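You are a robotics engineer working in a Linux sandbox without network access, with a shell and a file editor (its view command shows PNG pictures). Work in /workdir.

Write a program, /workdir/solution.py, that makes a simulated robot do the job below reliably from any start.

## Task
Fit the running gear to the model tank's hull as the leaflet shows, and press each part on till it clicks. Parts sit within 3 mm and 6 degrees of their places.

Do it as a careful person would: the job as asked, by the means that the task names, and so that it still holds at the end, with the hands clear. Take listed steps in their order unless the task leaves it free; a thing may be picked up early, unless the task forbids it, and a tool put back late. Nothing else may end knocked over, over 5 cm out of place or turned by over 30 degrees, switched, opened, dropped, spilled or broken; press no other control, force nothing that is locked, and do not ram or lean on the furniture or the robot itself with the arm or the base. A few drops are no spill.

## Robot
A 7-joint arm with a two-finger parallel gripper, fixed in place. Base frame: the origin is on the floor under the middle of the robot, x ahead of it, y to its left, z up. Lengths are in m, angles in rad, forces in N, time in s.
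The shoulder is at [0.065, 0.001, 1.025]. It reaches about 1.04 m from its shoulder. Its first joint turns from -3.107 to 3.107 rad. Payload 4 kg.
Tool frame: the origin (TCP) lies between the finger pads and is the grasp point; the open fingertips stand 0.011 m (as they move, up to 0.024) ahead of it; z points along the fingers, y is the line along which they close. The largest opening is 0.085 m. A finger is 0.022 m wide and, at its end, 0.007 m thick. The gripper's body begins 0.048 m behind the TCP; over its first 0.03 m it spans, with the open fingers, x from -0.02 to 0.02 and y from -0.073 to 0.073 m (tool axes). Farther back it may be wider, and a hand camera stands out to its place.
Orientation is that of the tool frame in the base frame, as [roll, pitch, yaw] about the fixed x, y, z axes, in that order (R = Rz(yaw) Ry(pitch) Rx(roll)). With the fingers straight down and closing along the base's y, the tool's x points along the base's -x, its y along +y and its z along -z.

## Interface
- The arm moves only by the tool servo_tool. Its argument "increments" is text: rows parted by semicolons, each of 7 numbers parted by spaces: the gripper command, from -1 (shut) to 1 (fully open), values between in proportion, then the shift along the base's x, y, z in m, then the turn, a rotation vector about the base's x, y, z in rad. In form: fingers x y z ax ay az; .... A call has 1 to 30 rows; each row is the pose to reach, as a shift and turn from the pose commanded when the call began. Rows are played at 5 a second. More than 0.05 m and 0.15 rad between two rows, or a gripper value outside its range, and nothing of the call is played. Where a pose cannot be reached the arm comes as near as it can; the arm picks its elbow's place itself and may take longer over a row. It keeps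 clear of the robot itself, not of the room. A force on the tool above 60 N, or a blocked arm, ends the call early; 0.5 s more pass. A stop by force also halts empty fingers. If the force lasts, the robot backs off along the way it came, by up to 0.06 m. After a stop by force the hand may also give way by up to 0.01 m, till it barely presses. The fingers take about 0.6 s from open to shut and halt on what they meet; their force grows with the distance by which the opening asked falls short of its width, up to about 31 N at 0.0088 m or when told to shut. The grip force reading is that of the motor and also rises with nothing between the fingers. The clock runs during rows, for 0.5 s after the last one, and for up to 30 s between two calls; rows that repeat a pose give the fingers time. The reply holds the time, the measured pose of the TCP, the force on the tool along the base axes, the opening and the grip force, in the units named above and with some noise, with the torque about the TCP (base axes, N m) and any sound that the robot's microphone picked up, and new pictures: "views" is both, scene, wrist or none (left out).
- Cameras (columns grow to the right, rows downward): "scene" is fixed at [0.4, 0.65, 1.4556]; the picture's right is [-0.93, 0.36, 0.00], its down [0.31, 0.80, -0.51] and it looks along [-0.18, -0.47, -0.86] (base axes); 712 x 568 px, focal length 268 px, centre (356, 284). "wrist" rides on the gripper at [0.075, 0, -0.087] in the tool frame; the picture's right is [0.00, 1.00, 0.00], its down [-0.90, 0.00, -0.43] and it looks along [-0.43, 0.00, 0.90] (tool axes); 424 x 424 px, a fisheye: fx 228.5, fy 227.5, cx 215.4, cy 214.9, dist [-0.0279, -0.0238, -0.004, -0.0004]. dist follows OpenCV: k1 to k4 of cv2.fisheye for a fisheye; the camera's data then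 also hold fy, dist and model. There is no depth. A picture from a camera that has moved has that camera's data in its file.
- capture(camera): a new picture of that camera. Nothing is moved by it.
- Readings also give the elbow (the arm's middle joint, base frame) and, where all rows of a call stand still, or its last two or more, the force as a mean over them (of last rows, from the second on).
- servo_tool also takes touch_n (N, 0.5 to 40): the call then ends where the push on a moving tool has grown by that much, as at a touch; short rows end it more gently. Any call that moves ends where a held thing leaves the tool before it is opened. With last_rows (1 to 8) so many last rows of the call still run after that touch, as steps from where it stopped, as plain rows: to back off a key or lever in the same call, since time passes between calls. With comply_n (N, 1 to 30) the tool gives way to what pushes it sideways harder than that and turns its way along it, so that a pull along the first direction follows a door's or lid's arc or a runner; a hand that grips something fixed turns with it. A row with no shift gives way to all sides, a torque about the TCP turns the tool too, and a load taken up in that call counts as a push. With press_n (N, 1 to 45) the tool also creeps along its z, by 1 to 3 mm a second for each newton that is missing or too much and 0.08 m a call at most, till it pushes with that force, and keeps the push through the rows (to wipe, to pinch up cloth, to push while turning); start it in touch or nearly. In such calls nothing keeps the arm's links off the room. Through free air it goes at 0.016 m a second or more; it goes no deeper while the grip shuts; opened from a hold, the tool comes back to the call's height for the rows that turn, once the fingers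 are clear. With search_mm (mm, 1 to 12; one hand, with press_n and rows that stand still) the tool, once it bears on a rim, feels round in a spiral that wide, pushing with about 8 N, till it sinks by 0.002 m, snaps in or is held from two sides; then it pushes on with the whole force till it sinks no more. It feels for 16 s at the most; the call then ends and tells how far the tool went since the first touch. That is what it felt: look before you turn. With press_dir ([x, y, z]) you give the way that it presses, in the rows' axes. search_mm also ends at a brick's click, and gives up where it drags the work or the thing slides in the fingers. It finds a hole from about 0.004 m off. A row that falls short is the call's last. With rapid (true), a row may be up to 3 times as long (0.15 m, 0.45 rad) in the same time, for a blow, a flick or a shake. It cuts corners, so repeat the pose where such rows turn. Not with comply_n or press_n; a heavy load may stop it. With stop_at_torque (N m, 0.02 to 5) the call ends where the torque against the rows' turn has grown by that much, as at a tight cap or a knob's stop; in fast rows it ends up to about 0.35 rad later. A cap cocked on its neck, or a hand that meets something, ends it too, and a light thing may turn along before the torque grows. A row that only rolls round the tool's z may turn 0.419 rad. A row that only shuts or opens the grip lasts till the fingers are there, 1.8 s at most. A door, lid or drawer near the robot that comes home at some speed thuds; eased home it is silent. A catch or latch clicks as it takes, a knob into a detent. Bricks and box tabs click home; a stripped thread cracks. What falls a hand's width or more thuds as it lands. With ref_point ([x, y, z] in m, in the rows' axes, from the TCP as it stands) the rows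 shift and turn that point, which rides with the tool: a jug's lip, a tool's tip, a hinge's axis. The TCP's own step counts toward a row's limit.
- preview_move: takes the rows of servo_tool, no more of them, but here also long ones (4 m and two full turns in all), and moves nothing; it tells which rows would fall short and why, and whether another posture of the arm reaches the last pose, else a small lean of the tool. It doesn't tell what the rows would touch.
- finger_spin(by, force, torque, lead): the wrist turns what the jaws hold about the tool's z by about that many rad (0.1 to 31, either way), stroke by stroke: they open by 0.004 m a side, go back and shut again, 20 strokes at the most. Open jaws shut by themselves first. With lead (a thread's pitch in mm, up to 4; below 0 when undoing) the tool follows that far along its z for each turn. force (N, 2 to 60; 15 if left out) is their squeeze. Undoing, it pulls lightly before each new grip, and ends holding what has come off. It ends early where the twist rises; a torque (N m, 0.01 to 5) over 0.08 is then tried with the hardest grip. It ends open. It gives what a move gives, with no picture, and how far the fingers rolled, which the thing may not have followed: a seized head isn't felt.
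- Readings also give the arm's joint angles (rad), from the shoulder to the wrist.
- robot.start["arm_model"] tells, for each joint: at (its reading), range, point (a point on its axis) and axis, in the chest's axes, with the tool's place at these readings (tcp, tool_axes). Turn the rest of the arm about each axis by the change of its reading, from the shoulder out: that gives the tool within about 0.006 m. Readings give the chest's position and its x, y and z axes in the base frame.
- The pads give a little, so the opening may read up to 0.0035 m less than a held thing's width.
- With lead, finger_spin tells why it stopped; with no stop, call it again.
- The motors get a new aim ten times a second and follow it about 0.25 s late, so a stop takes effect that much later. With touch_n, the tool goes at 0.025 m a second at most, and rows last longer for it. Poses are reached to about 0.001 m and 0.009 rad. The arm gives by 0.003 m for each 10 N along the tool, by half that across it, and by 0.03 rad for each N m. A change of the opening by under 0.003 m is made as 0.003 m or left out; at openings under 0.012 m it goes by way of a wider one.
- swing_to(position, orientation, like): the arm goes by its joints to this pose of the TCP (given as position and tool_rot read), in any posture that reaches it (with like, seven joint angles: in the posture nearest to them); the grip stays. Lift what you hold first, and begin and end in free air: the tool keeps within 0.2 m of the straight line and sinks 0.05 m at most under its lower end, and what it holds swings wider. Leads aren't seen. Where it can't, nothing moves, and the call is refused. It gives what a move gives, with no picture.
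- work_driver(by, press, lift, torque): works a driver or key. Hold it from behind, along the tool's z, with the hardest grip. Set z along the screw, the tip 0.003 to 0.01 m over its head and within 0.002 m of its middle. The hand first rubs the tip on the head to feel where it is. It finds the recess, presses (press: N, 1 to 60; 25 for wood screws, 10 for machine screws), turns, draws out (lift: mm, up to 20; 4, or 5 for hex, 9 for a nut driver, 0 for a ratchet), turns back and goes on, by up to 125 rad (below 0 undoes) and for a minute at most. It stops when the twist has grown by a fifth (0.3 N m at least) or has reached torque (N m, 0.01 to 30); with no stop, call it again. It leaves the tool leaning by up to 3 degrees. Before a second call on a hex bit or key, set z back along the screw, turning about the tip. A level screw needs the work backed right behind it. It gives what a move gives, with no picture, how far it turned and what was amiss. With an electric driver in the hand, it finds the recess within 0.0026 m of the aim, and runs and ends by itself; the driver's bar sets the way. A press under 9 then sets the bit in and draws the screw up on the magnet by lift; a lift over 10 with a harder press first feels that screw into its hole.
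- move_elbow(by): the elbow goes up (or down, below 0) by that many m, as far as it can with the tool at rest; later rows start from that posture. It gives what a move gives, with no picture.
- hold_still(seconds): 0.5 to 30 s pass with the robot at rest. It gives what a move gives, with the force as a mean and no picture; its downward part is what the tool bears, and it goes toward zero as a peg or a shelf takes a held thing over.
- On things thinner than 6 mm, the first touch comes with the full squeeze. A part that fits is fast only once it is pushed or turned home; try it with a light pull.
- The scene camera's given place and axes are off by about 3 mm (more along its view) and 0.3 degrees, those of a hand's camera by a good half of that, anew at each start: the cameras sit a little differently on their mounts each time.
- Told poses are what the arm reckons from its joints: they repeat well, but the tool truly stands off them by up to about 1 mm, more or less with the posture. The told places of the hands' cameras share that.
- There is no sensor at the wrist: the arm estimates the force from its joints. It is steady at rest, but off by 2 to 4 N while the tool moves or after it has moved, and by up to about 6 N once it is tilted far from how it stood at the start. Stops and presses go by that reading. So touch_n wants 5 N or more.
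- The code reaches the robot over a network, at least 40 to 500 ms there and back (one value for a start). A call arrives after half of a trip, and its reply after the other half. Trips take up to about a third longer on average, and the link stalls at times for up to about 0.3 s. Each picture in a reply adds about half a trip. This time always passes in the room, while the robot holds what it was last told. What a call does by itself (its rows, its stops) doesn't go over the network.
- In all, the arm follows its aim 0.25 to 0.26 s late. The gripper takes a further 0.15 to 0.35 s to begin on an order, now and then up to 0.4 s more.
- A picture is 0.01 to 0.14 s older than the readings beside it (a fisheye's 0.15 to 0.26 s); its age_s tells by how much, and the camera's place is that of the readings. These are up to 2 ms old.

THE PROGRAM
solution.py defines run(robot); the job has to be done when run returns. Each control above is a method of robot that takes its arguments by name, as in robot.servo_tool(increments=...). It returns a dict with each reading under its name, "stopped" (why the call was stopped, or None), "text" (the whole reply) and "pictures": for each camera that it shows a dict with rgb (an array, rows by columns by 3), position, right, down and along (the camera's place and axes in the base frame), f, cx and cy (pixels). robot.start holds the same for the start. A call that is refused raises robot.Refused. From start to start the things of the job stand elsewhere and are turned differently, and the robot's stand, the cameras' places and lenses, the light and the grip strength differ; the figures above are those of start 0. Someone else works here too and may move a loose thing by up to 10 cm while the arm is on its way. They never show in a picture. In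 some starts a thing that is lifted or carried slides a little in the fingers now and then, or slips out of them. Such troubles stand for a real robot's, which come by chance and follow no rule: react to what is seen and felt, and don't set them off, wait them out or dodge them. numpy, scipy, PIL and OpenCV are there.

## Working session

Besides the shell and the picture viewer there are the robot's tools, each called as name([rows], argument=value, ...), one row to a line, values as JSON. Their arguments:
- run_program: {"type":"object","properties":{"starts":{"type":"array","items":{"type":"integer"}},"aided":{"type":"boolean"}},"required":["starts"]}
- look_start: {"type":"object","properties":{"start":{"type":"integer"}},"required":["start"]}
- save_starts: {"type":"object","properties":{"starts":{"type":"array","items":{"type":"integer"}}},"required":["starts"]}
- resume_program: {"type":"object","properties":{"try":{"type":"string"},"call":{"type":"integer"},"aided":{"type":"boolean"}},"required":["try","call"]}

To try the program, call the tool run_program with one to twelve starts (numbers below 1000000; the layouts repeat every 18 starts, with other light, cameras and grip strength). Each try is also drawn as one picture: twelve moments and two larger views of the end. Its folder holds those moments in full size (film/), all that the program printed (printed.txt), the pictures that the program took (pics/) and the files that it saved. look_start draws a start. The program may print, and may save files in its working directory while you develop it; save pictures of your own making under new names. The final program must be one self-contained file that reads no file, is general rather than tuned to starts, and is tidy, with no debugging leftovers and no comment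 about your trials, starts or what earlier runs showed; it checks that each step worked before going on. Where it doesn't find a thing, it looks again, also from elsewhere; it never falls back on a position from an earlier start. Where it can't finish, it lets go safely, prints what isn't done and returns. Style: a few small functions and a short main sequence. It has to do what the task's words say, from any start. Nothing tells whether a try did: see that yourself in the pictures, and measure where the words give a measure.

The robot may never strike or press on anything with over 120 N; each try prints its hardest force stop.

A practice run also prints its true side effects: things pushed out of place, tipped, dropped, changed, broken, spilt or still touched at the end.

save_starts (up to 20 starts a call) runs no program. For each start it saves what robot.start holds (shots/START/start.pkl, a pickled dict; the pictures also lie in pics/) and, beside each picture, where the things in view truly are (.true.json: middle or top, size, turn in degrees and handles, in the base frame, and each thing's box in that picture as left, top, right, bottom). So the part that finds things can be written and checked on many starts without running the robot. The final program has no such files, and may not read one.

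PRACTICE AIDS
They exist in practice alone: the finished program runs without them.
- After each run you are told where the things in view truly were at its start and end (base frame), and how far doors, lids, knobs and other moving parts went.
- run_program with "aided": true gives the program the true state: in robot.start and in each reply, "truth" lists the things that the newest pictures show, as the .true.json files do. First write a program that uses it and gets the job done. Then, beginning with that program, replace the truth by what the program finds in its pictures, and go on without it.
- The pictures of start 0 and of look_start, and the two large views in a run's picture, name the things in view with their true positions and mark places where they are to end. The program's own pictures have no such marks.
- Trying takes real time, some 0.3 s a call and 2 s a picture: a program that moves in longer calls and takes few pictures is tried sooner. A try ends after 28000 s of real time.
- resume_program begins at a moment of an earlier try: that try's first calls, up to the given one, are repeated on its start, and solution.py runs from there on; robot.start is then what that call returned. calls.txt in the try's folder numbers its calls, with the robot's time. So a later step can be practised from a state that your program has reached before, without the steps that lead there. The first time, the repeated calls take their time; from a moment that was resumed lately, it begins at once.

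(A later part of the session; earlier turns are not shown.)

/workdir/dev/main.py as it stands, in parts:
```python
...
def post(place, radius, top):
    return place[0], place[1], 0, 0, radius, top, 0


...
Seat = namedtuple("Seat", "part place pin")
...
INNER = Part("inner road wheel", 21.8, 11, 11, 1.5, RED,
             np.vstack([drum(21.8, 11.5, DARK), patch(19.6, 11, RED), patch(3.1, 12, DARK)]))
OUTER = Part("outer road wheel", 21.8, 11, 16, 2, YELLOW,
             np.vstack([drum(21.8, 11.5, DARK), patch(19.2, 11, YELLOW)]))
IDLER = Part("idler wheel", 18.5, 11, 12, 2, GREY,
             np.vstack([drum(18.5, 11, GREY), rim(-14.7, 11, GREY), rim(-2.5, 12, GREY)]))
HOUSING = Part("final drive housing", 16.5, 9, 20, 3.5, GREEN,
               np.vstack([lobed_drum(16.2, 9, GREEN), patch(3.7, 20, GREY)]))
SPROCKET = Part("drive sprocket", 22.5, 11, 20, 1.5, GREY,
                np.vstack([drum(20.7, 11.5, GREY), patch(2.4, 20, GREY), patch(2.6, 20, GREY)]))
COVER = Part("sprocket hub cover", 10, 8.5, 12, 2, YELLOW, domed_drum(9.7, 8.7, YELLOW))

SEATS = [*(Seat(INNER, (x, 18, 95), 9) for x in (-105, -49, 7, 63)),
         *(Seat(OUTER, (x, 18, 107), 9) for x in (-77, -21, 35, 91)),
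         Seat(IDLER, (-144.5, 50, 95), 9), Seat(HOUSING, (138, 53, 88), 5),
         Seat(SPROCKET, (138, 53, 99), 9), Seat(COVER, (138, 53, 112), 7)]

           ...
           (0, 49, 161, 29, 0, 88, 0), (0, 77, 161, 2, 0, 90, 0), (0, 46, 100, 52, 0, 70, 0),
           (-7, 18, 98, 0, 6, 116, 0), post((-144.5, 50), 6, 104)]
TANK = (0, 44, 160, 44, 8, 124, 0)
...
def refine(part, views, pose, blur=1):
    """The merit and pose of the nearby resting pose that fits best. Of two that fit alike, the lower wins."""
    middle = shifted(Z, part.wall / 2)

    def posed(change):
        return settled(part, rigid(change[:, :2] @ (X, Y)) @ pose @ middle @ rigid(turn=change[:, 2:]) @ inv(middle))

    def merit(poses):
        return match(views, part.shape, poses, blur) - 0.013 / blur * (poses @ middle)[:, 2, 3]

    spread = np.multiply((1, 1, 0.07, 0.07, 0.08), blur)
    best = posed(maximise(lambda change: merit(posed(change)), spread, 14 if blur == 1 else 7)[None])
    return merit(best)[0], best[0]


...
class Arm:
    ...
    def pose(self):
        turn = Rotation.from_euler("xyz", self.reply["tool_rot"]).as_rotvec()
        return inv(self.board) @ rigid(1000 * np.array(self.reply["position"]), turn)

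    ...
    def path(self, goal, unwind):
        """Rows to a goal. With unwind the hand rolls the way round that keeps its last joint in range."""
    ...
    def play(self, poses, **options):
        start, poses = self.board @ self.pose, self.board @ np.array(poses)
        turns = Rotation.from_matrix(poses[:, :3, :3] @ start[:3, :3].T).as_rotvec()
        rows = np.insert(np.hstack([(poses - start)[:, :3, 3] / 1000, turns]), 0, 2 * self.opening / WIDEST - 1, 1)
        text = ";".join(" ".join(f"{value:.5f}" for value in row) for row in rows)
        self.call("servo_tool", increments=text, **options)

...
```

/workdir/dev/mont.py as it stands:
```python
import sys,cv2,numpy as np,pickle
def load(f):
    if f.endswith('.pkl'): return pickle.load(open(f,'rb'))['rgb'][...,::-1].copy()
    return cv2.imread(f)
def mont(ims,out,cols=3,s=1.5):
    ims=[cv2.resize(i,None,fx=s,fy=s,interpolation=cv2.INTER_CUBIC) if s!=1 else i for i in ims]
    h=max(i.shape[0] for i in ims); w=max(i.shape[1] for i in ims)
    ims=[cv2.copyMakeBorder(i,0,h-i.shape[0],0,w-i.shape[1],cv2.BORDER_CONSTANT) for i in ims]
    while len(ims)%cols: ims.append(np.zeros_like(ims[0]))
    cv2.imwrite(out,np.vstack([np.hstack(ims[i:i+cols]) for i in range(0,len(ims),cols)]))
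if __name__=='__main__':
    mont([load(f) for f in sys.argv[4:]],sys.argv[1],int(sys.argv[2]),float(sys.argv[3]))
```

```bash
cd /workdir && sed -n 380,760p dev/main.py
```

```text
    seeds = rigid(place) @ turned(Z, spin) @ turned(Y, tip) @ shifted(Z, -part.wall / 2)
    rough = sorted((refine(part, views, seed, 2.5) for seed in seeds), key=lambda found: -found[0])
    finest = (refine(part, views, pose) for _, pose in rough[:16 if part is COVER else 4])
    return max(finest, key=lambda found: found[0])[1]


def shows(views, part, pose):
    return match(views, part.shape, pose[None])[0] > (0.35 if part is SPROCKET or part is COVER else 0.45)


# ---------------------------------------------------------------- the arm

SHOULDER = np.array([62, 0, 1025])
UPPER_ARM, FOREARM, HAND = 421, 314, 310
NEAREST, FARTHEST = 262, 715
BENCH_HEIGHT = 750
CRUISE = 165
WIDEST = 85
PAD_EDGE = polygon([(-11, -16), (9, -16), (9, 9.3), (-11, 9.3)], -42.65, DARK, 12)[24:]
PADS = turned(X, 90), np.diag([1, -1, 1, 1]) @ turned(X, 90)


def fingertip(width):
    """How far the fingertips stand ahead of the tool's origin at an opening."""
    return np.interp(width, (0, 20, 44, 60, 85), (24.8, 25, 23, 20, 11.8))


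class Arm:
    """The robot, moved and read in the board's frame."""

    def __init__(self, robot):
        self.robot, self.reply, self.opening = robot, robot.start, WIDEST
        self.board, self.white = np.eye(4), 0
        self.mount = inv(self.pose) @ camera_pose(self.reply["pictures"]["wrist"])

    @property
    def pose(self):
        turn = Rotation.from_euler("xyz", self.reply["tool_rot"]).as_rotvec()
        return inv(self.board) @ rigid(1000 * np.array(self.reply["position"]), turn)

    @property
    def width(self):
        return 1000 * self.reply["width"]

    def call(self, control, **arguments):
        try:
            self.reply = getattr(self.robot, control)(**arguments)
        except self.robot.Refused as refusal:
            raise Trouble(f"the robot refused a move: {refusal}") from refusal

    def posture(self, poses):
        """The wrist's distance from the shoulder, its bend and its roll, for tool poses with the elbow up."""
        x, y, z, origin = np.moveaxis((self.board @ poses)[..., :3, :], -1, 0)
        wrist = origin - HAND * z - SHOULDER
        stretch, hinge = norm(wrist, axis=-1), unit(np.cross(Z, wrist))
        dip = np.arccos(np.clip((FOREARM ** 2 + stretch ** 2 - UPPER_ARM ** 2) / (2 * FOREARM * stretch), -1, 1))
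        forearm = Rotation.from_rotvec(hinge * dip[..., None]).apply(unit(wrist))
        return stretch, np.arccos(np.clip(dot(forearm, z), -1, 1)), np.arctan2(dot(x, hinge), -dot(y, hinge))

    def strain(self, poses):
        """A cost for tool poses near or beyond the arm's limits."""
        stretch, bend, roll = self.posture(poses)
        beyond = np.maximum(np.maximum(NEAREST - stretch, stretch - FARTHEST + 5), 100 * (bend - 1.85))
        turning = abs(roll - self.posture(self.pose)[2])
        return 5 * np.maximum(beyond, 0) + 40 * np.maximum(abs(roll) - 2.1, 0) ** 2 + 0.1 * turning

    def above(self, pose):
        """The pose at cruising height over a pose, leant as far as the arm's reach asks for."""
        pose = shifted(Z, max(0, CRUISE - pose[2, 3])) @ pose
        outward = unit(np.cross(pose[:3, 3] - apply(inv(self.board), SHOULDER)[0], Z))
        leant = pose @ turned(outward @ pose[:3, :3], sorted(range(-40, 41), key=abs))
        stretch = self.posture(leant)[0]
        return leant[np.argmax((NEAREST < stretch) & (stretch < FARTHEST))]

    def path(self, goal, unwind):
        """Rows to a goal. With unwind the hand rolls the way round that keeps its last joint in range."""
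        start = self.pose
        axis = np.cross(start[:3, 2], goal[:3, 2])
        swing = unit(axis) * np.arctan2(norm(axis), start[:3, 2] @ goal[:3, 2])
        rest = inv(rigid(turn=swing) @ start) @ goal
        roll = np.arctan2(rest[1, 0], rest[0, 0])
        if unwind:
            joint = self.reply["joint angles"][6]
            wanted = joint + wrap(self.posture(start)[2] - joint) - self.posture(goal)[2]
            roll = wanted + wrap(roll - wanted)
        shift = goal[:3, 3] - start[:3, 3]
        count = 1 + int(max(norm(shift) / 40, (norm(swing) + abs(roll)) / 0.14))
        share = np.arange(1, count + 1)[:, None] / count
        poses = rigid(turn=share * swing) @ start @ rigid(turn=share * roll * Z)
        poses[:, :3, 3] = start[:3, 3] + share * shift
        return poses

    def play(self, poses, **options):
        start, poses = self.board @ self.pose, self.board @ np.array(poses)
        turns = Rotation.from_matrix(poses[:, :3, :3] @ start[:3, :3].T).as_rotvec()
        rows = np.insert(np.hstack([(poses - start)[:, :3, 3] / 1000, turns]), 0, 2 * self.opening / WIDEST - 1, 1)
        text = ";".join(" ".join(f"{value:.5f}" for value in row) for row in rows)
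        self.call("servo_tool", increments=text, **options)

    def move(self, goal, unwind=False, leeway=3, **options):
        for _ in range(5):
            self.play(self.path(goal, unwind)[:30], **options)
            miss = inv(goal) @ self.pose
            if norm(miss[:3, 3]) < leeway and Rotation.from_matrix(miss[:3, :3]).magnitude() < 0.04:
                return
            if self.reply["stopped"]:
                break
        raise Trouble(f"the hand fell short of its aim ({self.reply['stopped'] or 'out of reach'})")

    def rise(self):
        if self.pose[2, 3] < CRUISE - 5:
            self.move(self.above(self.pose), leeway=8)

    def travel(self, goal):
        """Go up, and across to the cruising pose over a goal."""
        self.rise()
        self.move(self.above(goal), unwind=True, leeway=8)

    def swing(self, goal):
        """Go by the joints into a plain posture with the elbow up."""
        pose = self.board @ goal
        bearing = np.arctan2(*(pose[:3, 3] - SHOULDER)[1::-1])
        self.call("swing_to", position=(pose[:3, 3] / 1000).tolist(), like=[float(bearing), 0.25, 0, 1.4, 0, 1.5, 0],
                  orientation=Rotation.from_matrix(pose[:3, :3]).as_euler("xyz").tolist())

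    def fingers(self, opening):
        self.opening = opening
        self.play([self.pose] * 2)

    def look(self):
        self.play([self.pose] * 2, views="wrist")
        return View(self.reply["pictures"]["wrist"], self.pose @ self.mount, self.white)


# ---------------------------------------------------------------- planning

def hand_points(*widths):
    """Points on the hand's outside in the tool's frame, with the fingers at the given openings."""
    sections = ((0, 11, 7), (8, 11, 10), (18, 11, 15), (28, 14, 23), (38, 20, 30))
    half = [lattice(np.linspace(-breadth, breadth, 5), (width / 2, width / 2 + thick), fingertip(width) - back)
            for width in widths for back, breadth, thick in sections]
    half += [lattice((-20, 0, 20), np.linspace(15, 63 + max(widths) / 8, 4), (-40, -78)),
             lattice((-62, -45, 62, 82, 102), (0, 17), (-80, -120)), lattice((60, 92), (0, 45), -150)]
    body = [rim(46, z, DARK)[::3, :3] for z in (-85, -120, -170, -230, -300)]
    return np.float32(np.vstack([*half, np.vstack(half) * (1, -1, 1), *body]))


def overlap(poses, points, blocks):
    """How deep the hand comes into the blocks' margins, for each pose. The margins widen up from the fingertips."""
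    margin = np.minimum(1 + 0.07 * (points[:, 2].max() - points[:, 2]), 6)
    placed = apply(np.float32(poses), points)
    gaps = [(np.maximum(beside(placed, block) - 1.5, placed[..., 2] - block[5]) - margin).min(1) for block in blocks]
    return np.maximum(-np.min(gaps, axis=0), 0)


def choose(arm, poses, cost, points, blocks):
    """Index of the cheapest tool pose that is within reach and clear of the blocks, or None."""
    lean = 180 - tilt(poses)
    cost = cost + arm.strain(poses) + 0.03 * lean + 10 * np.maximum(lean - 52, 0)
    order, best, least = np.argsort(cost), None, 100
    for batch in np.array_split(order, 1 + len(order) // 200):
        if cost[batch[0]] >= least:
            break
        depth = overlap(poses[batch], points, blocks)
        total = cost[batch] + np.where(depth < 2, 8 * depth, np.inf)
        if total.min() < least:
            best, least = batch[total.argmin()], total.min()
    return best


def grips(part):
    """Tool poses in a part's frame that pinch it across its round wall, and their costs."""
    pitches = np.r_[3:15:3, 16:150:5]
    spin, pitch, slack, slide = lattice(np.arange(0, 360, 10), np.r_[0, pitches, -pitches],
                                        (0, 1, 2, 3, 4), (0, -5, 5)).T
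    bite = np.interp(abs(pitch), (20, 60), (part.wall / 2 - part.bare, 5)) - slack
    poses = (shifted(Z, part.wall / 2) @ turned(Z, spin) @ turned(Y, pitch) @ turned(X, 180)
             @ shifted(X, slide) @ shifted(Z, bite - fingertip(2 * part.radius)))
    cost = 0.25 * abs(pitch) + 0.5 * slack ** 2 + 0.5 * abs(slide)
    if part is HOUSING:
        cost += np.where(abs(poses[:, :3, 1] @ LOBE) > 0.48, np.inf, 2 * abs(poses[:, :3, 1] @ LOBE))
    return poses, cost


def set_downs(part, hold, spots):
    """Tool poses that bring a held part down on one of the spots, and their costs."""
    spot, spin, lean, drop = lattice(range(len(spots)), range(0, 360, 20), range(-51, 52, 3), (0, 2, 4, 7)).T
    poses = turned(Z, spin) @ turned(Y, lean) @ turned(X, 180)
    outline = apply(poses @ hold, part.shape[::4, :3])
    poses[:, :2, 3] = spots[spot, :2] - outline[..., :2].mean(1)
    poses[:, 2, 3] = drop - outline[..., 2].min(1)
    return poses, 0.2 * tilt(poses @ hold) + 0.6 * drop + 0.1 * spot


# ---------------------------------------------------------------- the job

class Bench:
    """What is known of the bench: the seats that are filled, where loose parts were seen, the leaflet."""

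    def __init__(self):
        self.fitted, self.loose, self.leaflet = [], [], []

    def note(self, views):
        colours = chart(views)
        self.leaflet = leaflet_blocks(colours)
        wanted = {seat.part.name: seat.part for seat in SEATS[len(self.fitted):]}
        self.loose = [(part, place) for part in wanted.values() for place in blobs(colours, part)
                      if all(beside(place, block) > 0 for block in self.leaflet)]

    def forget(self, pose):
        self.loose = [(part, place) for part, place in self.loose if norm(place[:2] - pose[:2, 3]) > 24]

    def blocks(self):
        wheels = [post(place, part.radius, place[2] + part.wall) for part, place, _ in self.fitted]
        hubs = [post(place, 6, place[2] + part.height) for part, place, _ in self.fitted]
        loose = [post(place, norm(part.shape[:, :2], axis=1).max() + 3, 24) for part, place in self.loose]
        return FIXTURE + self.leaflet + wheels + hubs + loose

    def free_spots(self, near):
        """Roomy places on the mat, the handiest first."""
        spots = lattice(np.arange(-280, 281, 10), np.arange(-110, 101, 10), 0)
        room = np.min([beside(spots, block) for block in self.blocks() if block[5] > 0], axis=0)
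        room = np.minimum(np.minimum(room, 42), beside(spots, TANK) - 40)
        return spots[np.argsort(norm(spots - near, axis=1) / 100 - room)[:24:4]]


def find_board(arm):
    """Find the mat in the scene picture, or else by looking round, and look at it from above."""
    guesses = [turned(Z, bearing) @ rigid((0, 500, BENCH_HEIGHT)) for bearing in (-90, -45, -135, 0, -180)]
    for guess in (spot_mat(arm.reply["pictures"]["scene"]), *guesses):
        if guess is not None:
            arm.board = guess
            arm.swing(downward((0, -75, 350), 90))
            picture = arm.look().picture
            board = spot_mat(picture)
            if board is not None:
                arm.board = board
                arm.white = white_level(View(picture, arm.pose @ arm.mount))
                return
    raise Trouble("the mat is nowhere in sight")


def look_from(arm, stations):
    """Views from cruising height, one for each x, y and heading."""
    arm.rise()
    arm.opening, views = WIDEST, []
    for x, y, heading in stations:
        arm.travel(downward((x, y, CRUISE), heading))
        views.append(arm.look())
    return views


def survey(arm, wide=False):
    xs, ys = ((-310, -130, 50, 230, 390), (120, -130)) if wide else ((-220, -40, 140, 320), (100, -90))
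    return look_from(arm, [(x, ys[0], 180) for x in xs] + [(-x, ys[1], 0) for x in xs])


def take_stock(arm, bench):
    views = survey(arm)
    offset, mount = calibrate(views, arm.mount)
    for view in views:
        view.pose = inv(offset) @ view.pose @ inv(arm.mount) @ mount
    arm.board, arm.mount = arm.board @ offset, mount
    if max(view.match(HULL_EDGE, np.eye(4)[None])[0] for view in views) < 0.25:
        raise Trouble("the hull is not on its cradle")
    bench.note(views)


def inspect(arm, place):
    """Three views of a place from different sides."""
    heading = 0 if arm.pose[0, 0] > 0 else 180
    stations = place + apply(turned(Z, heading), np.array([(35, 0, 0), (-125, 100, 0), (-125, -100, 0)]))
    low, high = -210, 135
    if abs(place[0]) < 230:
        low, high = (low, -20) if place[1] < 0 else (80, high) if place[1] > 90 else (low, high)
    return look_from(arm, [(x, np.clip(y, low, high), heading) for x, y, _ in stations])


def locate(arm, bench, part):
    """The pose of a loose part of this kind, with the views that show it."""
    for search in range(3):
        if search:
            bench.note(survey(arm, wide=search > 1))
        for place in [place for kind, place in bench.loose if kind is part][:5]:
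            views = inspect(arm, place)
            pose = recognise(part, views, place)
            if shows(views, part, pose):
                bench.forget(pose)
                return pose, views
    raise Trouble("it is nowhere in sight")


def holds(arm, part):
    return arm.opening == 0 and abs(arm.width - 2 * part.radius) < 3.5


def pick(arm, bench, part):
    """Take up a part. Gives its pose in the tool's frame."""
    pose, views = locate(arm, bench, part)
    options, cost = grips(part)
    opening = 2 * part.radius + 11
    best = choose(arm, pose @ options, cost, hand_points(2 * part.radius, opening), bench.blocks())
    if best is None:
        raise Trouble("there is no room to grip it")
    approach = pose @ options[best] @ shifted(Z, -24)
    arm.opening = opening
    arm.travel(approach)
    arm.move(approach, touch_n=12)
    close = arm.look()
    pose = refine(part, [*views, close, close], pose)[1]
    if not shows([close], part, pose):
        raise Trouble("it has moved")
    arm.move(pose @ options[best], touch_n=8)
    arm.fingers(0)
    hold = inv(arm.pose) @ pose
    if not holds(arm, part):
        arm.fingers(opening)
        raise Trouble("the fingers missed it")
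    arm.move(shifted(Z, 25) @ arm.pose)
    return shifted(Y, -hold[1, 3]) @ hold


def let_go(arm, part):
    arm.fingers(2 * part.radius + 8)
    arm.move(shifted(Z, 25) @ arm.pose)


def lay_down(arm, bench, part, hold):
    """Put a held part on the mat, as flat as the hand can."""
    poses, cost = set_downs(part, hold, bench.free_spots(arm.pose[:3, 3]))
    best = choose(arm, poses, cost, hand_points(2 * part.radius, 2 * part.radius + 8), bench.blocks())
    if best is None:
        raise Trouble("there is no room to put it down")
    arm.travel(poses[best])
    arm.move(poses[best], leeway=6, touch_n=8)
    let_go(arm, part)
    bench.loose.insert(0, (part, (poses[best] @ hold)[:3, 3]))


def seating(arm, bench, seat, hold):
    """The tool's pose that puts a held part on its seat, or None if it needs a better grip."""
    part = seat.part
    poses = rigid(seat.place) @ turned(Z, np.arange(0, 1 if part is HOUSING else 360, 5)) @ inv(hold)
    points = hand_points(2 * part.radius, 2 * part.radius + 8)
    best = choose(arm, poses, 3 * abs(poses[:, 1, 0]), points, bench.blocks())
    return None if best is None or tilt(hold) < 166 else poses[best]


def press_on(arm, seat, goal):
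    """Feel a held part onto its pin and press till it clicks."""
    arm.travel(goal)
    arm.move(shifted(Z, seat.pin + 12) @ goal)
    arm.look()
    arm.move(shifted(Z, seat.pin + 3) @ goal, touch_n=8)
    arm.play([arm.pose] * 10, press_n=28, search_mm=4, press_dir=[0, 0, -1])
    return "snap" in str(arm.reply.get("heard"))


def fit(arm, bench, seat):
    part = seat.part
    for _ in range(5):
        try:
            hold = pick(arm, bench, part)
            goal = seating(arm, bench, seat, hold)
            if goal is not None and press_on(arm, seat, goal):
                let_go(arm, part)
                bench.fitted.append(seat)
                return
            lay_down(arm, bench, part, hold)
        except Trouble as trouble:
            print(f"{part.name}: {trouble}")
            if holds(arm, part):
                lay_down(arm, bench, part, hold)
            else:
                bench.loose = []
    raise Trouble(f"the {part.name} would not go on")


def run(robot):
    arm, bench = Arm(robot), Bench()
    try:
```

```bash
cd /workdir && cat dev/rec.py dev/mk.sh dev/rl.py; cat /tmp/p.py; cat /tmp/h.py; ls dev runs
```

```text
# ---- dev recorder
import pickle as _pk, time as _tm, traceback as _tb
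np.set_printoptions(suppress=True, precision=1, linewidth=200)
_S = {'n': 0, 'arm': None, 'truth': None, 'where': []}
def _log(*a):
    with open('log.txt', 'a') as f: print(*a, file=f)
def _ps(P): return '%s t%.0f>%.0f h%.0f' % (P[:3, 3], min(tilt(P), 180 - tilt(P)), np.degrees(np.arctan2(*(P[1::-1, 2] * np.sign(P[2, 2])))), np.degrees(np.arctan2(P[1, 0], P[0, 0])))
def _true(name, P, frame=np.eye(4)):
    a = _S['arm']; T = [t for t in _S['truth'] or [] if t['name'] == name]
    if not T: return ''
    c = apply(inv(a.board), np.array([t['centre'] for t in T]) * 1000); k = norm(c - P[:3, 3], axis=1).argmin()
    return 'TRUE %s t%s yaw%.0f' % (apply(inv(frame), c)[k], T[k]['tilt'], np.degrees(wrap(np.radians(T[k]['yaw']) - np.arctan2(a.board[1, 0], a.board[0, 0]))))
_call = Arm.call
def _rcall(self, control, **k):
    _S['arm'] = self; _call(self, control, **k); _S['n'] += 1; r = self.reply
    _log('   #%d %.0fs %s %s w%.1f f%s %s' % (_S['n'], r['clock'], control[:5], _ps(self.pose), self.width, np.array(r['ft_force']), ' '.join(x for x in k if x != 'increments')), r['stopped'] or '', r.get('heard') or '', r.get('the tool went since the first touch') or '', 'q', np.array(r['joint angles'])[[2, 5, 6]])
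    if r.get('pictures'):
        _S['truth'] = r.get('truth')
        _pk.dump(dict(pic=r['pictures']['wrist'], pose=self.pose, board=self.board, mount=self.mount, white=self.white, truth=r.get('truth'), width=self.width, where=list(_S['where'])), open('%04d.pkl' % _S['n'], 'wb'))
Arm.call = _rcall
def _trace(name, show):
    f = globals().get(name)
    def g(*a, **k):
        t = _tm.process_time(); _S['where'].append(name + ''.join(':' + (x.part if isinstance(x, Seat) else x).name.split()[0] for x in a if isinstance(x, (Part, Seat))))
        try: r = f(*a, **k)
        except Trouble as e: _log(name, 'TROUBLE', e); raise
        finally: _S['where'].pop()
        if show: _log(name, '(%.1f)' % (_tm.process_time() - t), show(r, *a))
        return r
    if f: globals()[name] = g
def _mid(p, P): return P @ rigid((-5.3 * (p is HOUSING), 0, p.height / 2))
_trace('recognise', lambda r, p, v, x: '%s %s s%.2f %s' % (p.name, _ps(_mid(p, r)), match(v, p.shape, r[None])[0], _true(p.name, r)))
_trace('shows', lambda r, v, p, P: '%s %s s%.2f' % (r, _ps(_mid(p, P)), match(v, p.shape, P[None])[0]))
_trace('choose', lambda r, a, P, c, pts, b: None if r is None else '%s cost %.1f strain %.1f overlap %.1f' % (_ps(P[r]), c[r], a.strain(P[r]), overlap(P[r][None], pts, b)[0]))
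_trace('pick', lambda r, a, b, p: 'hold %s' % ('' if r is None else _ps(r)))
_trace('take_stock', lambda r, a, b: '%s mount %s' % (_ps(a.board), a.mount[:3, 3]))
for _n in ('press_on', 'lay_down', 'fit', 'find_board'): _trace(_n, lambda r, *a: r)
for _n in ('survey', 'inspect'): _trace(_n, None)
_run = run
def run(robot):
    try: _run(robot)
    except Exception: _log(_tb.format_exc()); print(_tb.format_exc()[-600:])
    print('clock', _S['arm'].reply['clock'], 'calls', _S['n'])
cd /workdir; cat dev/main.py dev/rec.py > solution.py; python -c "import solution"
import sys,glob,pickle,re
sys.path.insert(0,'/workdir/dev')
from main import *
from mont import mont
A=np.array
np.set_printoptions(suppress=True,precision=1,linewidth=200)
PARTS={s.part.name.split()[0]:s.part for s in SEATS}
def recs(d):
    for f in sorted(glob.glob(d+'/[0-9]*.pkl')):
        r=pickle.load(open(f,'rb')); r['n']=int(f[-8:-4]); yield r
def rec(d,n): return pickle.load(open('%s/%04d.pkl'%(d,n),'rb'))
def view(r): return View(r['pic'],r['pose']@r['mount'],r['white'])
def true(r,name,near):
    T=[t for t in r['truth'] or [] if t['name']==name]
    if not T: return None
    c=apply(inv(r['board']),A([t['centre'] for t in T])*1000); k=norm(c-near,axis=1).argmin()
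    return c[k],T[k]['tilt'],np.degrees(wrap(np.radians(T[k]['yaw'])-np.arctan2(r['board'][1,0],r['board'][0,0])))
def crop(v,at,over=(),half=34,size=280,text='',gamma=.7):
    c=v.pixels(A([at])); cx,cy=float(c[0][0,0]),float(c[1][0,0])
    s=size/(2*half*v.picture['f']/norm(v.pose[:3,3]-at)); W=np.array([[s,0,size/2-s*cx],[0,s,size/2-s*cy]])
    im=cv2.warpAffine(v.picture['rgb'][...,::-1].copy(),W,(size,size),flags=cv2.INTER_CUBIC); im=(255*(im/255)**gamma).astype(np.uint8)
    for (shape,pose),col in zip(over,((0,255,0),(255,0,255),(0,0,255))):
        ray=(inv(pose)@v.pose)[:3,3]-shape[:,:3]; a,b=(ray*shape[:,6:9]).sum(1)>0,(ray*shape[:,9:12]).sum(1)>0
        u=v.pixels(shape[np.where(shape[:,13]==SMOOTH,a!=b,a|b),:3],pose[None])
        for x,y in zip(u[0][0],u[1][0]):
            q=W@[x,y,1]; cv2.circle(im,(int(q[0]*4),int(q[1]*4)),3,col,-1,cv2.LINE_AA,2)
    cv2.putText(im,text,(3,14),0,0.45,(255,255,255),1,cv2.LINE_AA)
    return im
from rl import *
for d in sorted(glob.glob(sys.argv[1])):
    log=open(d+'/log.txt').read().split('\n'); print(d)
    for r in recs(d):
        if r['where'] and r['where'][-1].startswith('press_on'):
            p=PARTS[r['where'][-1].split(':')[1]]; t=true(r,p.name,r['pose'][:3,3]); h=true(r,'tank hull',0)
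            k=[j for j,l in enumerate(log) if l.startswith('   #%d '%r['n'])][0]
            hold=[l for l in log[:k] if l.startswith('pick (')][-1].split('hold')[1]
            f=lambda l:re.search(r'(\d+)s servo (\[.*?\] t\d+)',l).groups()
            a,b=f(log[k+1]),f(log[k+2])
            print(r['n'],p.name[:5],hold.split('>')[0],'true',t and (apply(inv(r['pose']),t[0][None])[0]+Z*p.height/2),t and t[1],'|',a[1],b[1],int(b[0])-int(a[0]),'snap' in log[k+2],h and h[0])
from rl import *
ims=[];seen={}
rng=np.random.default_rng(0)
for d in sorted(glob.glob(sys.argv[1])):
    log=open(d+'/log.txt').read().split('\n')
    for r in recs(d):
        if r['where'] and r['where'][-1].startswith('press_on'):
            p=PARTS[r['where'][-1].split(':')[1]]; t=true(r,p.name,r['pose'][:3,3])
            v=View(r['pic'],r['mount'],r['white'])
            H=inv(r['pose'])@rigid(t[0])@turned(Z,t[2])@rigid((5.3*(p is HOUSING),0,-p.height/2+.4))
            H0=rigid((rng.uniform(-3,3),-H[1,3],rng.uniform(-3,1)))@H
            def posed(c,H0):
                m=rigid((H0@shifted(Z,p.wall/2))[:3,3])
                return m@rigid(c[...,:3],c[...,3:]@(Y,Z))@inv(m)@H0
            F=H0
            for blur in (3,1):
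                F=posed(maximise(lambda c:v.match(p.shape,posed(c,F),blur),A([1,.2,1,.04,.03])*blur,14),F)
            e=(F@shifted(Z,p.wall/2)-H@shifted(Z,p.wall/2))[:3,3]
            s='%s t%.0f/%d y%.0f s%.2f'%(e,tilt(r['pose']@F),t[1],np.degrees(np.arctan2(*(inv(H)@F)[1::-1,0]))*(p is HOUSING),v.match(p.shape,F[None])[0])
            seen.setdefault(p.name,[]).append((s,crop(v,H[:3,3]-5*Z,[(p.shape,F)],text=s,size=280)))
for k,l in seen.items(): print(k,' | '.join(x[0] for x in l))
mont([l[j][1] for j in (0,1,-1) for l in seen.values()],'v/a.png',6,1)
dev:
cal_grid.pkl
cal_true.pkl
cam.py
data.py
e1.py
e2.py
e3.py
lib0.py
lib1.py
main.py
main_v1.py
mk.sh
mont.py
p1_vision.py
p2_parts.py
py
rec.py
rl.py
sets.py
show.py

runs:
002_start8
003_start9
004_start9
005_start11
005_start14
005_start2
005_start7
006_start1
006_start10
006_start12
006_start13
006_start15
006_start16
006_start2
006_start3
006_start4
006_start5
006_start6
006_start9
007_start0
007_start17
007_start8
```

```bash
cd /workdir && sed -n 755,770p dev/main.py; sed -n 1,110p runs/007_start0/log.txt | cut -c1-170
```

```text
    raise Trouble(f"the {part.name} would not go on")


def run(robot):
    arm, bench = Arm(robot), Bench()
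    try:
        find_board(arm)
        take_stock(arm, bench)
        for seat in SEATS:
            fit(arm, bench, seat)
    except Trouble as trouble:
        print(f"Stopped: {trouble}. Not fitted:", ", ".join(seat.part.name for seat in SEATS[len(bench.fitted):]))
    arm.rise()
   #1 6s swing [  0.1 -74.8 349.3] t0>54 h90 w85.3 f[-0.5  0.2  0.6] position like orientation    q [ 0.1  1.5 -0. ]
   #2 7s servo [ -0.  -75.  349.6] t0>54 h90 w85.3 f[-0.4  0.3  0.6] views    q [ 0.1  1.5 -0. ]
find_board (1.3) None
   #3 10s servo [-220.1   99.9  166.7] t0>-53 h180 w85.3 f[-0.2  1.1  1.4]     q [-0.2  1.5  1.1]
   #4 11s servo [-219.7   99.4  165.3] t1>-57 h180 w85.3 f[-0.4  0.4  0.5] views    q [-0.2  1.5  1.1]
   #5 13s servo [-40.5 100.3 165.5] t0>28 h-180 w85.3 f[-1.   1.5 -0.4]     q [-0.2  1.4  1.4]
   #6 14s servo [-40.1 100.5 165.3] t0>90 h180 w85.3 f[-0.1  1.5 -0.5] views    q [-0.2  1.4  1.4]
   #7 16s servo [138.9 100.1 165.2] t0>18 h-180 w85.3 f[-0.4  1.1 -0.1]     q [-0.2  1.4  1.6]
   #8 17s servo [139.9 100.  165.1] t0>90 h180 w85.3 f[ 0.1  0.4 -0.1] views    q [-0.2  1.4  1.6]
   #9 19s servo [319.8  99.6 164.6] t1>-102 h-180 w85.3 f[-1.1  0.9 -0.5]     q [-0.2  1.5  1.9]
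   #10 20s servo [320.1  99.6 165. ] t1>-117 h-180 w85.3 f[-1.6  0.7 -0.4] views    q [-0.2  1.5  1.9]
   #11 25s servo [220.1 -89.7 165.1] t0>-90 h-0 w85.3 f[-1.3  2.   0.4]     q [ 0.5  1.  -0.9]
   #12 26s servo [220.1 -89.6 165.1] t0>-172 h-0 w85.3 f[-1.2  1.7  0.7] views    q [ 0.5  1.  -0.9]
   #13 28s servo [ 39.5 -90.  165.6] t0>-165 h-0 w85.3 f[-1.3  2.2  0.2]     q [ 0.4  1.  -1.4]
   #14 29s servo [ 40.  -90.  165.1] t0>-172 h-0 w85.3 f[-1.2  2.2  0.1] views    q [ 0.4  1.  -1.4]
   #15 31s servo [-140.9  -90.1  164.9] t0>18 h0 w85.3 f[-2.   1.6 -1.8]     q [ 0.4  1.  -1.7]
   #16 32s servo [-140.3  -90.   165.2] t0>13 h0 w85.3 f[-2.   1.5 -1.9] views    q [ 0.4  1.  -1.7]
   #17 35s servo [-319.6  -89.2  165.3] t0>-28 h0 w85.3 f[-1.2 -0.1 -0.5]     q [ 0.4  1.2 -2.1]
   #18 36s servo [-320.2  -90.6  164.9] t0>-38 h0 w85.3 f[-1.3 -0.7 -0.6] views    q [ 0.4  1.2 -2.1]
take_stock (6.0) [406.6 406.1 750.6] t0>0 h-45 mount [ 74.5   0.1 -92.6]
   #19 43s servo [-320.5  -88.4  165.4] t0>-50 h0 w85.3 f[-1.8  0.1 -0.2]     q [ 0.4  1.2 -2.1]
   #20 44s servo [-260.8   75.1  163.9] t0>100 h-0 w85.3 f[-1.6  1.2 -2.3]     q [ 0.4  1.6 -1.9]
   #21 45s servo [-260.7   75.5  164.5] t0>122 h-0 w85.3 f[-1.2  1.3 -2.1] views    q [ 0.4  1.6 -1.9]
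   #22 47s servo [-420.5  134.7  164.9] t23>-56 h2 w85.3 f[-1.2 -0.2 -2.5]     q [ 0.4  1.2 -2.1]
   #23 48s servo [-421.   134.7  165. ] t23>-56 h2 w85.3 f[-1.9  0.6 -2.7] views    q [ 0.4  1.1 -2.1]
   #24 50s servo [-420.8  -23.   165.2] t1>-46 h-0 w85.3 f[-1.1  1.7  0. ]     q [ 0.4  1.5 -2.2]
   #25 51s servo [-420.9  -23.2  164.8] t1>-37 h-0 w85.3 f[-0.9  1.6 -0.4] views    q [ 0.4  1.6 -2.2]
recognise (1.4) inner road wheel [-296.3   76.    12.7] t2>105 h-73 s0.62 TRUE [-296.6   76.6   12.4] t0 yaw-0
shows (0.0) True [-296.3   76.    12.7] t2>105 h-73 s0.62
choose (0.0) [-296.4   76.6   31.7] t2>105 h7 cost 0.0 strain 0.0 overlap 0.0
   #26 54s servo [-297.9   77.1  165.3] t2>-39 h8 w55.1 f[-2.2 -0.1 -1.8]     q [ 0.4  1.6 -1.9]
   #27 59s servo [-295.    76.7   55. ] t1>106 h7 w55.1 f[-1.1  0.5 -0.1] touch_n    q [ 0.3  1.4 -1.9]
   #28 60s servo [-295.1   76.8   55.5] t1>106 h7 w55.1 f[-1.2  0.5 -0.1] views    q [ 0.3  1.4 -1.9]
shows (0.0) True [-296.6   76.1   12.6] t1>66 h-69 s0.62
   #29 62s servo [-297.9   76.8   33.3] t1>72 h11 w55.1 f[0.5 1.7 0.7] touch_n    q [ 0.3  1.4 -1.8]
   #30 64s servo [-296.9   76.8   31.9] t1>77 h11 w44.0 f[1.  2.  0.1]     q [ 0.3  1.4 -1.8]
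   #31 65s servo [-296.6   76.5   56.4] t1>77 h11 w44.0 f[-1.5  1.3 -2.9]     q [ 0.3  1.4 -1.8]
pick (1.9) hold [ 0.2  0.  24.8] t0>164 h80
choose (0.0) [-105.3   18.   119.8] t0>-164 h-0 cost 0.0 strain 0.0 overlap 0.0
   #32 66s servo [-296.7   76.6  165.4] t2>-44 h11 w44.0 f[-1.2  1.1 -0.7]     q [ 0.3  1.6 -1.8]
   #33 68s servo [-105.1   17.5  165.3] t0>-110 h0 w44.0 f[-0.2  1.9 -1.5]     q [ 0.4  1.2 -1.6]
   #34 69s servo [-105.5   18.7  140. ] t1>158 h0 w44.0 f[-1.   1.3 -0.6]     q [ 0.4  1.2 -1.6]
   #35 70s servo [-105.7   18.9  140.5] t1>170 h0 w44.0 f[-0.9  1.2 -0.3] views    q [ 0.4  1.2 -1.6]
   #36 71s servo [-105.    17.8  132.2] t0>-132 h-1 w44.0 f[0.  1.6 0. ] touch_n    q [ 0.4  1.1 -1.6]
   #37 81s servo [-105.9   19.1  119.8] t2>97 h-1 w44.0 f[-0.6  1.1  0.8] press_n search_mm press_dir stopped in row 10: it sank and bears again, or is held from two side
press_on (0.1) True
   #38 82s servo [-106.2   19.6  119.6] t2>97 h-1 w51.6 f[-0.3  1.2 -0.3]     q [ 0.4  1.2 -1.6]
   #39 83s servo [-106.2   19.   144.7] t2>98 h-1 w51.6 f[-1.1 -0.3  1.4]     q [ 0.4  1.2 -1.6]
fit (2.1) None
   #40 84s servo [-106.5   19.7  164.8] t2>98 h-1 w51.6 f[-1.6  0.6  0.4]     q [ 0.4  1.3 -1.7]
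   #41 85s servo [-183.1   68.2  165.4] t0>159 h0 w85.3 f[0.4 0.8 0.1]     q [ 0.4  1.4 -1.8]
   #42 86s servo [-182.6   67.6  165.3] t0>90 h0 w85.3 f[0.4 1.  0.1] views    q [ 0.4  1.4 -1.8]
   #43 88s servo [-343.   135.   164.5] t16>-60 h1 w85.3 f[-2.6 -0.1 -2. ]     q [ 0.4  1.3 -2. ]
   #44 89s servo [-343.3  134.8  164.8] t16>-60 h1 w85.3 f[-2.3 -0.4 -2. ] views    q [ 0.4  1.3 -2. ]
   #45 91s servo [-342.7  -31.7  164.9] t0>-55 h-0 w85.3 f[ 1.   1.8 -0.3]     q [ 0.4  1.4 -2.1]
   #46 92s servo [-342.9  -31.9  164.7] t0>-22 h-0 w85.3 f[ 1.2  2.  -0.8] views    q [ 0.4  1.4 -2.1]
recognise (1.4) inner road wheel [-220.3   68.1   12.6] t1>167 h-2 s0.63 TRUE [-220.2   68.1   12.4] t0 yaw-0
shows (0.0) True [-220.3   68.1   12.6] t1>167 h-2 s0.63
choose (0.0) [-220.6   68.1   31.6] t1>167 h-2 cost 0.0 strain 0.0 overlap 0.0
   #47 95s servo [-221.6   68.6  165. ] t1>156 h-2 w54.3 f[-2.8  0.4  0. ]     q [ 0.4  1.5 -1.9]
   #48 100s servo [-220.1   67.9   56. ] t1>175 h-2 w54.3 f[-0.2  2.9 -0.5] touch_n    q [ 0.4  1.2 -1.9]
   #49 101s servo [-220.1   67.9   56. ] t1>179 h-2 w54.3 f[-0.3  3.  -0.4] views    q [ 0.4  1.2 -1.9]
shows (0.0) True [-220.8   68.3   12.7] t1>-13 h0 s0.62
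   #50 103s servo [-220.3   68.3   31.3] t2>-14 h0 w54.3 f[-1.1  1.5 -0.2] touch_n    q [ 0.3  1.1 -1.8]
   #51 105s servo [-220.6   68.1   31.3] t2>-14 h0 w43.2 f[-0.9  1.5 -0.2]     q [ 0.3  1.1 -1.8]
   #52 106s servo [-220.1   67.6   55.5] t2>-7 h1 w43.2 f[-0.5  2.2 -1. ]     q [ 0.3  1.2 -1.8]
pick (2.0) hold [ 0.4  0.  24.1] t0>18 h0
choose (0.0) [-49.2  18.  119.1] t0>-18 h0 cost 0.0 strain 0.0 overlap 0.0
   #53 107s servo [-220.6   68.3  166.3] t2>-7 h0 w43.2 f[-1.8  0.  -0.7]     q [ 0.3  1.4 -1.8]
   #54 109s servo [-48.7  17.3 164.7] t1>-29 h0 w43.2 f[-0.3  1.5  0.1]     q [ 0.4  1.2 -1.5]
   #55 110s servo [-49.8  18.7 140.1] t0>50 h0 w43.2 f[-0.6  0.5 -0.2]     q [ 0.4  1.1 -1.5]
   #56 111s servo [-49.2  18.8 139.9] t0>61 h0 w43.2 f[-0.4  0.4 -0.1] views    q [ 0.4  1.1 -1.5]
   #57 112s servo [-49.3  17.5 131. ] t1>-47 h0 w43.2 f[-0.4  1.   0. ] touch_n    q [ 0.4  1.1 -1.5]
   #58 123s servo [-50.2  18.2 116.8] t1>-25 h-0 w43.2 f[-0.5  0.5  0.2] press_n search_mm press_dir stopped in row 10: it sank and bears again, or is held from two sides
press_on (0.1) True
   #59 124s servo [-50.2  18.2 116.7] t1>-25 h-0 w52.4 f[-0.5 -0.2 -0.8]     q [ 0.4  1.1 -1.5]
   #60 125s servo [-50.5  18.7 141.8] t1>-34 h-0 w52.4 f[-0.1  1.1 -0.3]     q [ 0.4  1.1 -1.5]
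fit (2.1) None
   #61 126s servo [-50.   18.  165.4] t1>-34 h-0 w52.4 f[-1.5  0.8 -0.4]     q [ 0.4  1.2 -1.5]
   #62 127s servo [-184.7  -19.3  165. ] t0>-142 h-0 w85.3 f[-0.5  1.4  0.2]     q [ 0.4  1.2 -1.8]
   #63 128s servo [-185.   -19.4  164.8] t0>-39 h0 w85.3 f[-1.1  1.5  0.1] views    q [ 0.4  1.2 -1.8]
   #64 130s servo [-345.7  -19.8  165. ] t0>-173 h-0 w85.3 f[-0.6  1.3  0.1]     q [ 0.4  1.4 -2.1]
   #65 131s servo [-345.1  -19.8  164.8] t0>164 h0 w85.3 f[-1.8  0.6  0.5] views    q [ 0.4  1.4 -2.1]
   #66 132s servo [-345.2 -110.5  165.6] t0>-90 h-0 w85.3 f[-1.5  1.2 -0.9]     q [ 0.4  1.2 -2.1]
   #67 133s servo [-345.4 -110.4  165. ] t0>-163 h0 w85.3 f[-1.9  0.9 -1.1] views    q [ 0.4  1.2 -2.1]
recognise (1.2) inner road wheel [-220.3  -11.5   12.5] t0>-158 h179 s0.63 TRUE [-220.2  -11.1   12.4] t0 yaw-0
shows (0.0) True [-220.3  -11.5   12.5] t0>-158 h179 s0.63
choose (0.0) [-220.5  -11.6   31.6] t0>-158 h-1 cost 0.0 strain 0.0 overlap 0.0
   #68 136s servo [-220.8  -11.2  165.3] t0>151 h-1 w55.1 f[-0.7  1.9  0.6]     q [ 0.4  1.3 -1.9]
   #69 141s servo [-220.4  -11.8   55.5] t0>-177 h-1 w55.1 f[-1.2  0.6  0.8] touch_n    q [ 0.3  1.  -1.8]
   #70 142s servo [-220.3  -12.    55.1] t0>-177 h-1 w55.1 f[-1.4  0.6  0.3] views    q [ 0.3  1.  -1.8]
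shows (0.0) True [-220.9  -11.7   12.7] t1>-32 h-168 s0.58
   #71 144s servo [-220.3  -11.6   31.5] t1>-32 h12 w55.1 f[-1.8  0.9  0.9] touch_n    q [ 0.3  0.9 -1.6]
   #72 146s servo [-220.5  -11.8   32.2] t1>-40 h12 w44.0 f[-1.2  1.  -0.8]     q [ 0.3  0.9 -1.6]
   #73 147s servo [-219.6  -12.3   56.9] t1>-40 h12 w44.0 f[-1.3  1.3 -0.5]     q [ 0.3  0.9 -1.6]
pick (1.8) hold [-0.1  0.  25.1] t0>82 h180
choose (0.0) [  7.1  17.9 120.1] t0>-82 h-0 cost 0.0 strain 0.0 overlap 0.0
   #74 148s servo [-220.   -12.1  165.3] t1>-40 h12 w44.0 f[-1.1 -0.3 -0.4]     q [ 0.3  1.2 -1.7]
   #75 150s servo [  6.7  17.4 164.4] t0>-33 h0 w44.0 f[-1.7  1.2 -0.6]     q [ 0.4  1.2 -1.4]
   #76 151s servo [  7.3  18.6 142. ] t0>-153 h0 w44.0 f[-1.8  1.7 -0.3]     q [ 0.4  1.1 -1.4]
   #77 152s servo [  7.3  18.3 141.8] t0>-167 h0 w44.0 f[-1.7  1.7 -0.7] views    q [ 0.4  1.1 -1.4]
   #78 153s servo [  6.4  18.1 130.8] t1>-115 h-0 w44.0 f[ 0.   1.9 -0.5] touch_n    q [ 0.4  1.1 -1.4]
   #79 161s servo [  7.1  17.8 119.3] t2>-63 h-0 w44.0 f[-0.4  1.   0.5] press_n search_mm press_dir stopped in row 10: it sank and bears again, or is held from two sides
press_on (0.1) True
   #80 162s servo [  7.   17.7 119.2] t2>-63 h-0 w51.6 f[-0.7  0.7  0. ]     q [ 0.3  1.  -1.4]
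   #81 163s servo [  6.7  17.9 144.6] t2>-65 h-0 w51.6 f[ 0.2  1.9 -1. ]     q [ 0.4  1.1 -1.4]
fit (1.9) None
   #82 164s servo [  7.5  18.  164.2] t2>-65 h-0 w51.6 f[-1.3  0.1 -0.5]     q [ 0.4  1.1 -1.4]
   #83 166s servo [-262.8   -4.   165.1] t0>-167 h-0 w85.3 f[ 0.2  1.  -1.5]     q [ 0.3  1.3 -1.9]
   #84 167s servo [-263.2   -4.1  165.3] t0>168 h-0 w85.3 f[-0.5  1.2 -1.1] views    q [ 0.3  1.3 -1.9]
```

View /workdir/start0/pics/000_scene.png

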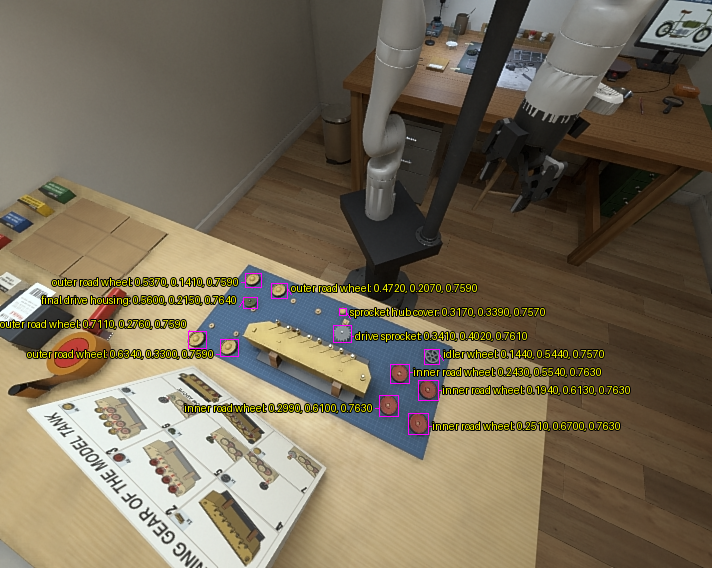

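```bash
cd /workdir && python - <<'EOF'
import re
s=open('dev/main.py').read()
def rep(a,b):
    global s
    assert s.count(a)==1,(s.count(a),a)
    s=s.replace(a,b)
rep('''SEATS = [*(Seat(INNER, (x, 18, 95), 9) for x in (-105, -49, 7, 63)),
         *(Seat(OUTER, (x, 18, 107), 9) for x in (-77, -21, 35, 91)),
         Seat(IDLER, (-144.5, 50, 95), 9), Seat(HOUSING, (138, 53, 88), 5),
         Seat(SPROCKET, (138, 53, 99), 9), Seat(COVER, (138, 53, 112), 7)]''',
'''SEATS = [*(Seat(INNER, (x, 18, 96), 9) for x in (-105, -49, 7, 63)),
         *(Seat(OUTER, (x, 18, 109), 9) for x in (-77, -21, 35, 91)),
         Seat(IDLER, (-144.5, 50, 99), 9), Seat(HOUSING, (138, 53, 88), 5),
         Seat(SPROCKET, (138, 53, 99), 9), Seat(COVER, (138, 53, 113), 7)]''')
rep("(-7, 18, 98, 0, 6, 116, 0), post((-144.5, 50), 6, 104)]","(-7, 18, 98, 0, 6, 118, 0), post((-144.5, 50), 6, 108)]")
rep('''        self.board, self.white = np.eye(4), 0
''','''        self.board, self.white, self.clicked = np.eye(4), 0, False
''')
rep('''from refusal
''','''from refusal
        self.clicked |= "snap" in str(self.reply.get("heard"))
''')
rep("def path(self, goal, unwind):","def path(self, goal, unwind=False):")
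rep('''    arm.play([arm.pose] * 10, press_n=28, search_mm=4, press_dir=[0, 0, -1])
    return "snap" in str(arm.reply.get("heard"))
''','''    arm.clicked = False
    arm.play(arm.path(goal), touch_n=7)
    if arm.pose[2, 3] > goal[2, 3] + seat.pin / 2 and not arm.clicked:
        arm.play([arm.pose] * 10, press_n=18, search_mm=5, press_dir=[0, 0, -1])
    for force in (18, 25, 32):
        if not arm.clicked:
            arm.play([arm.pose] * 6, press_n=force, press_dir=[0, 0, -1])
    return arm.clicked
''')
rep('''    spread = np.multiply((1, 1, 0.07, 0.07, 0.08), blur)''','''    spread = np.multiply((1, 1, 0.07, 0.07, 0.08 * (part is HOUSING)), blur)''')
open('dev/main.py','w').write(s)
EOF
sh dev/mk.sh
```

```text
(no output)
```

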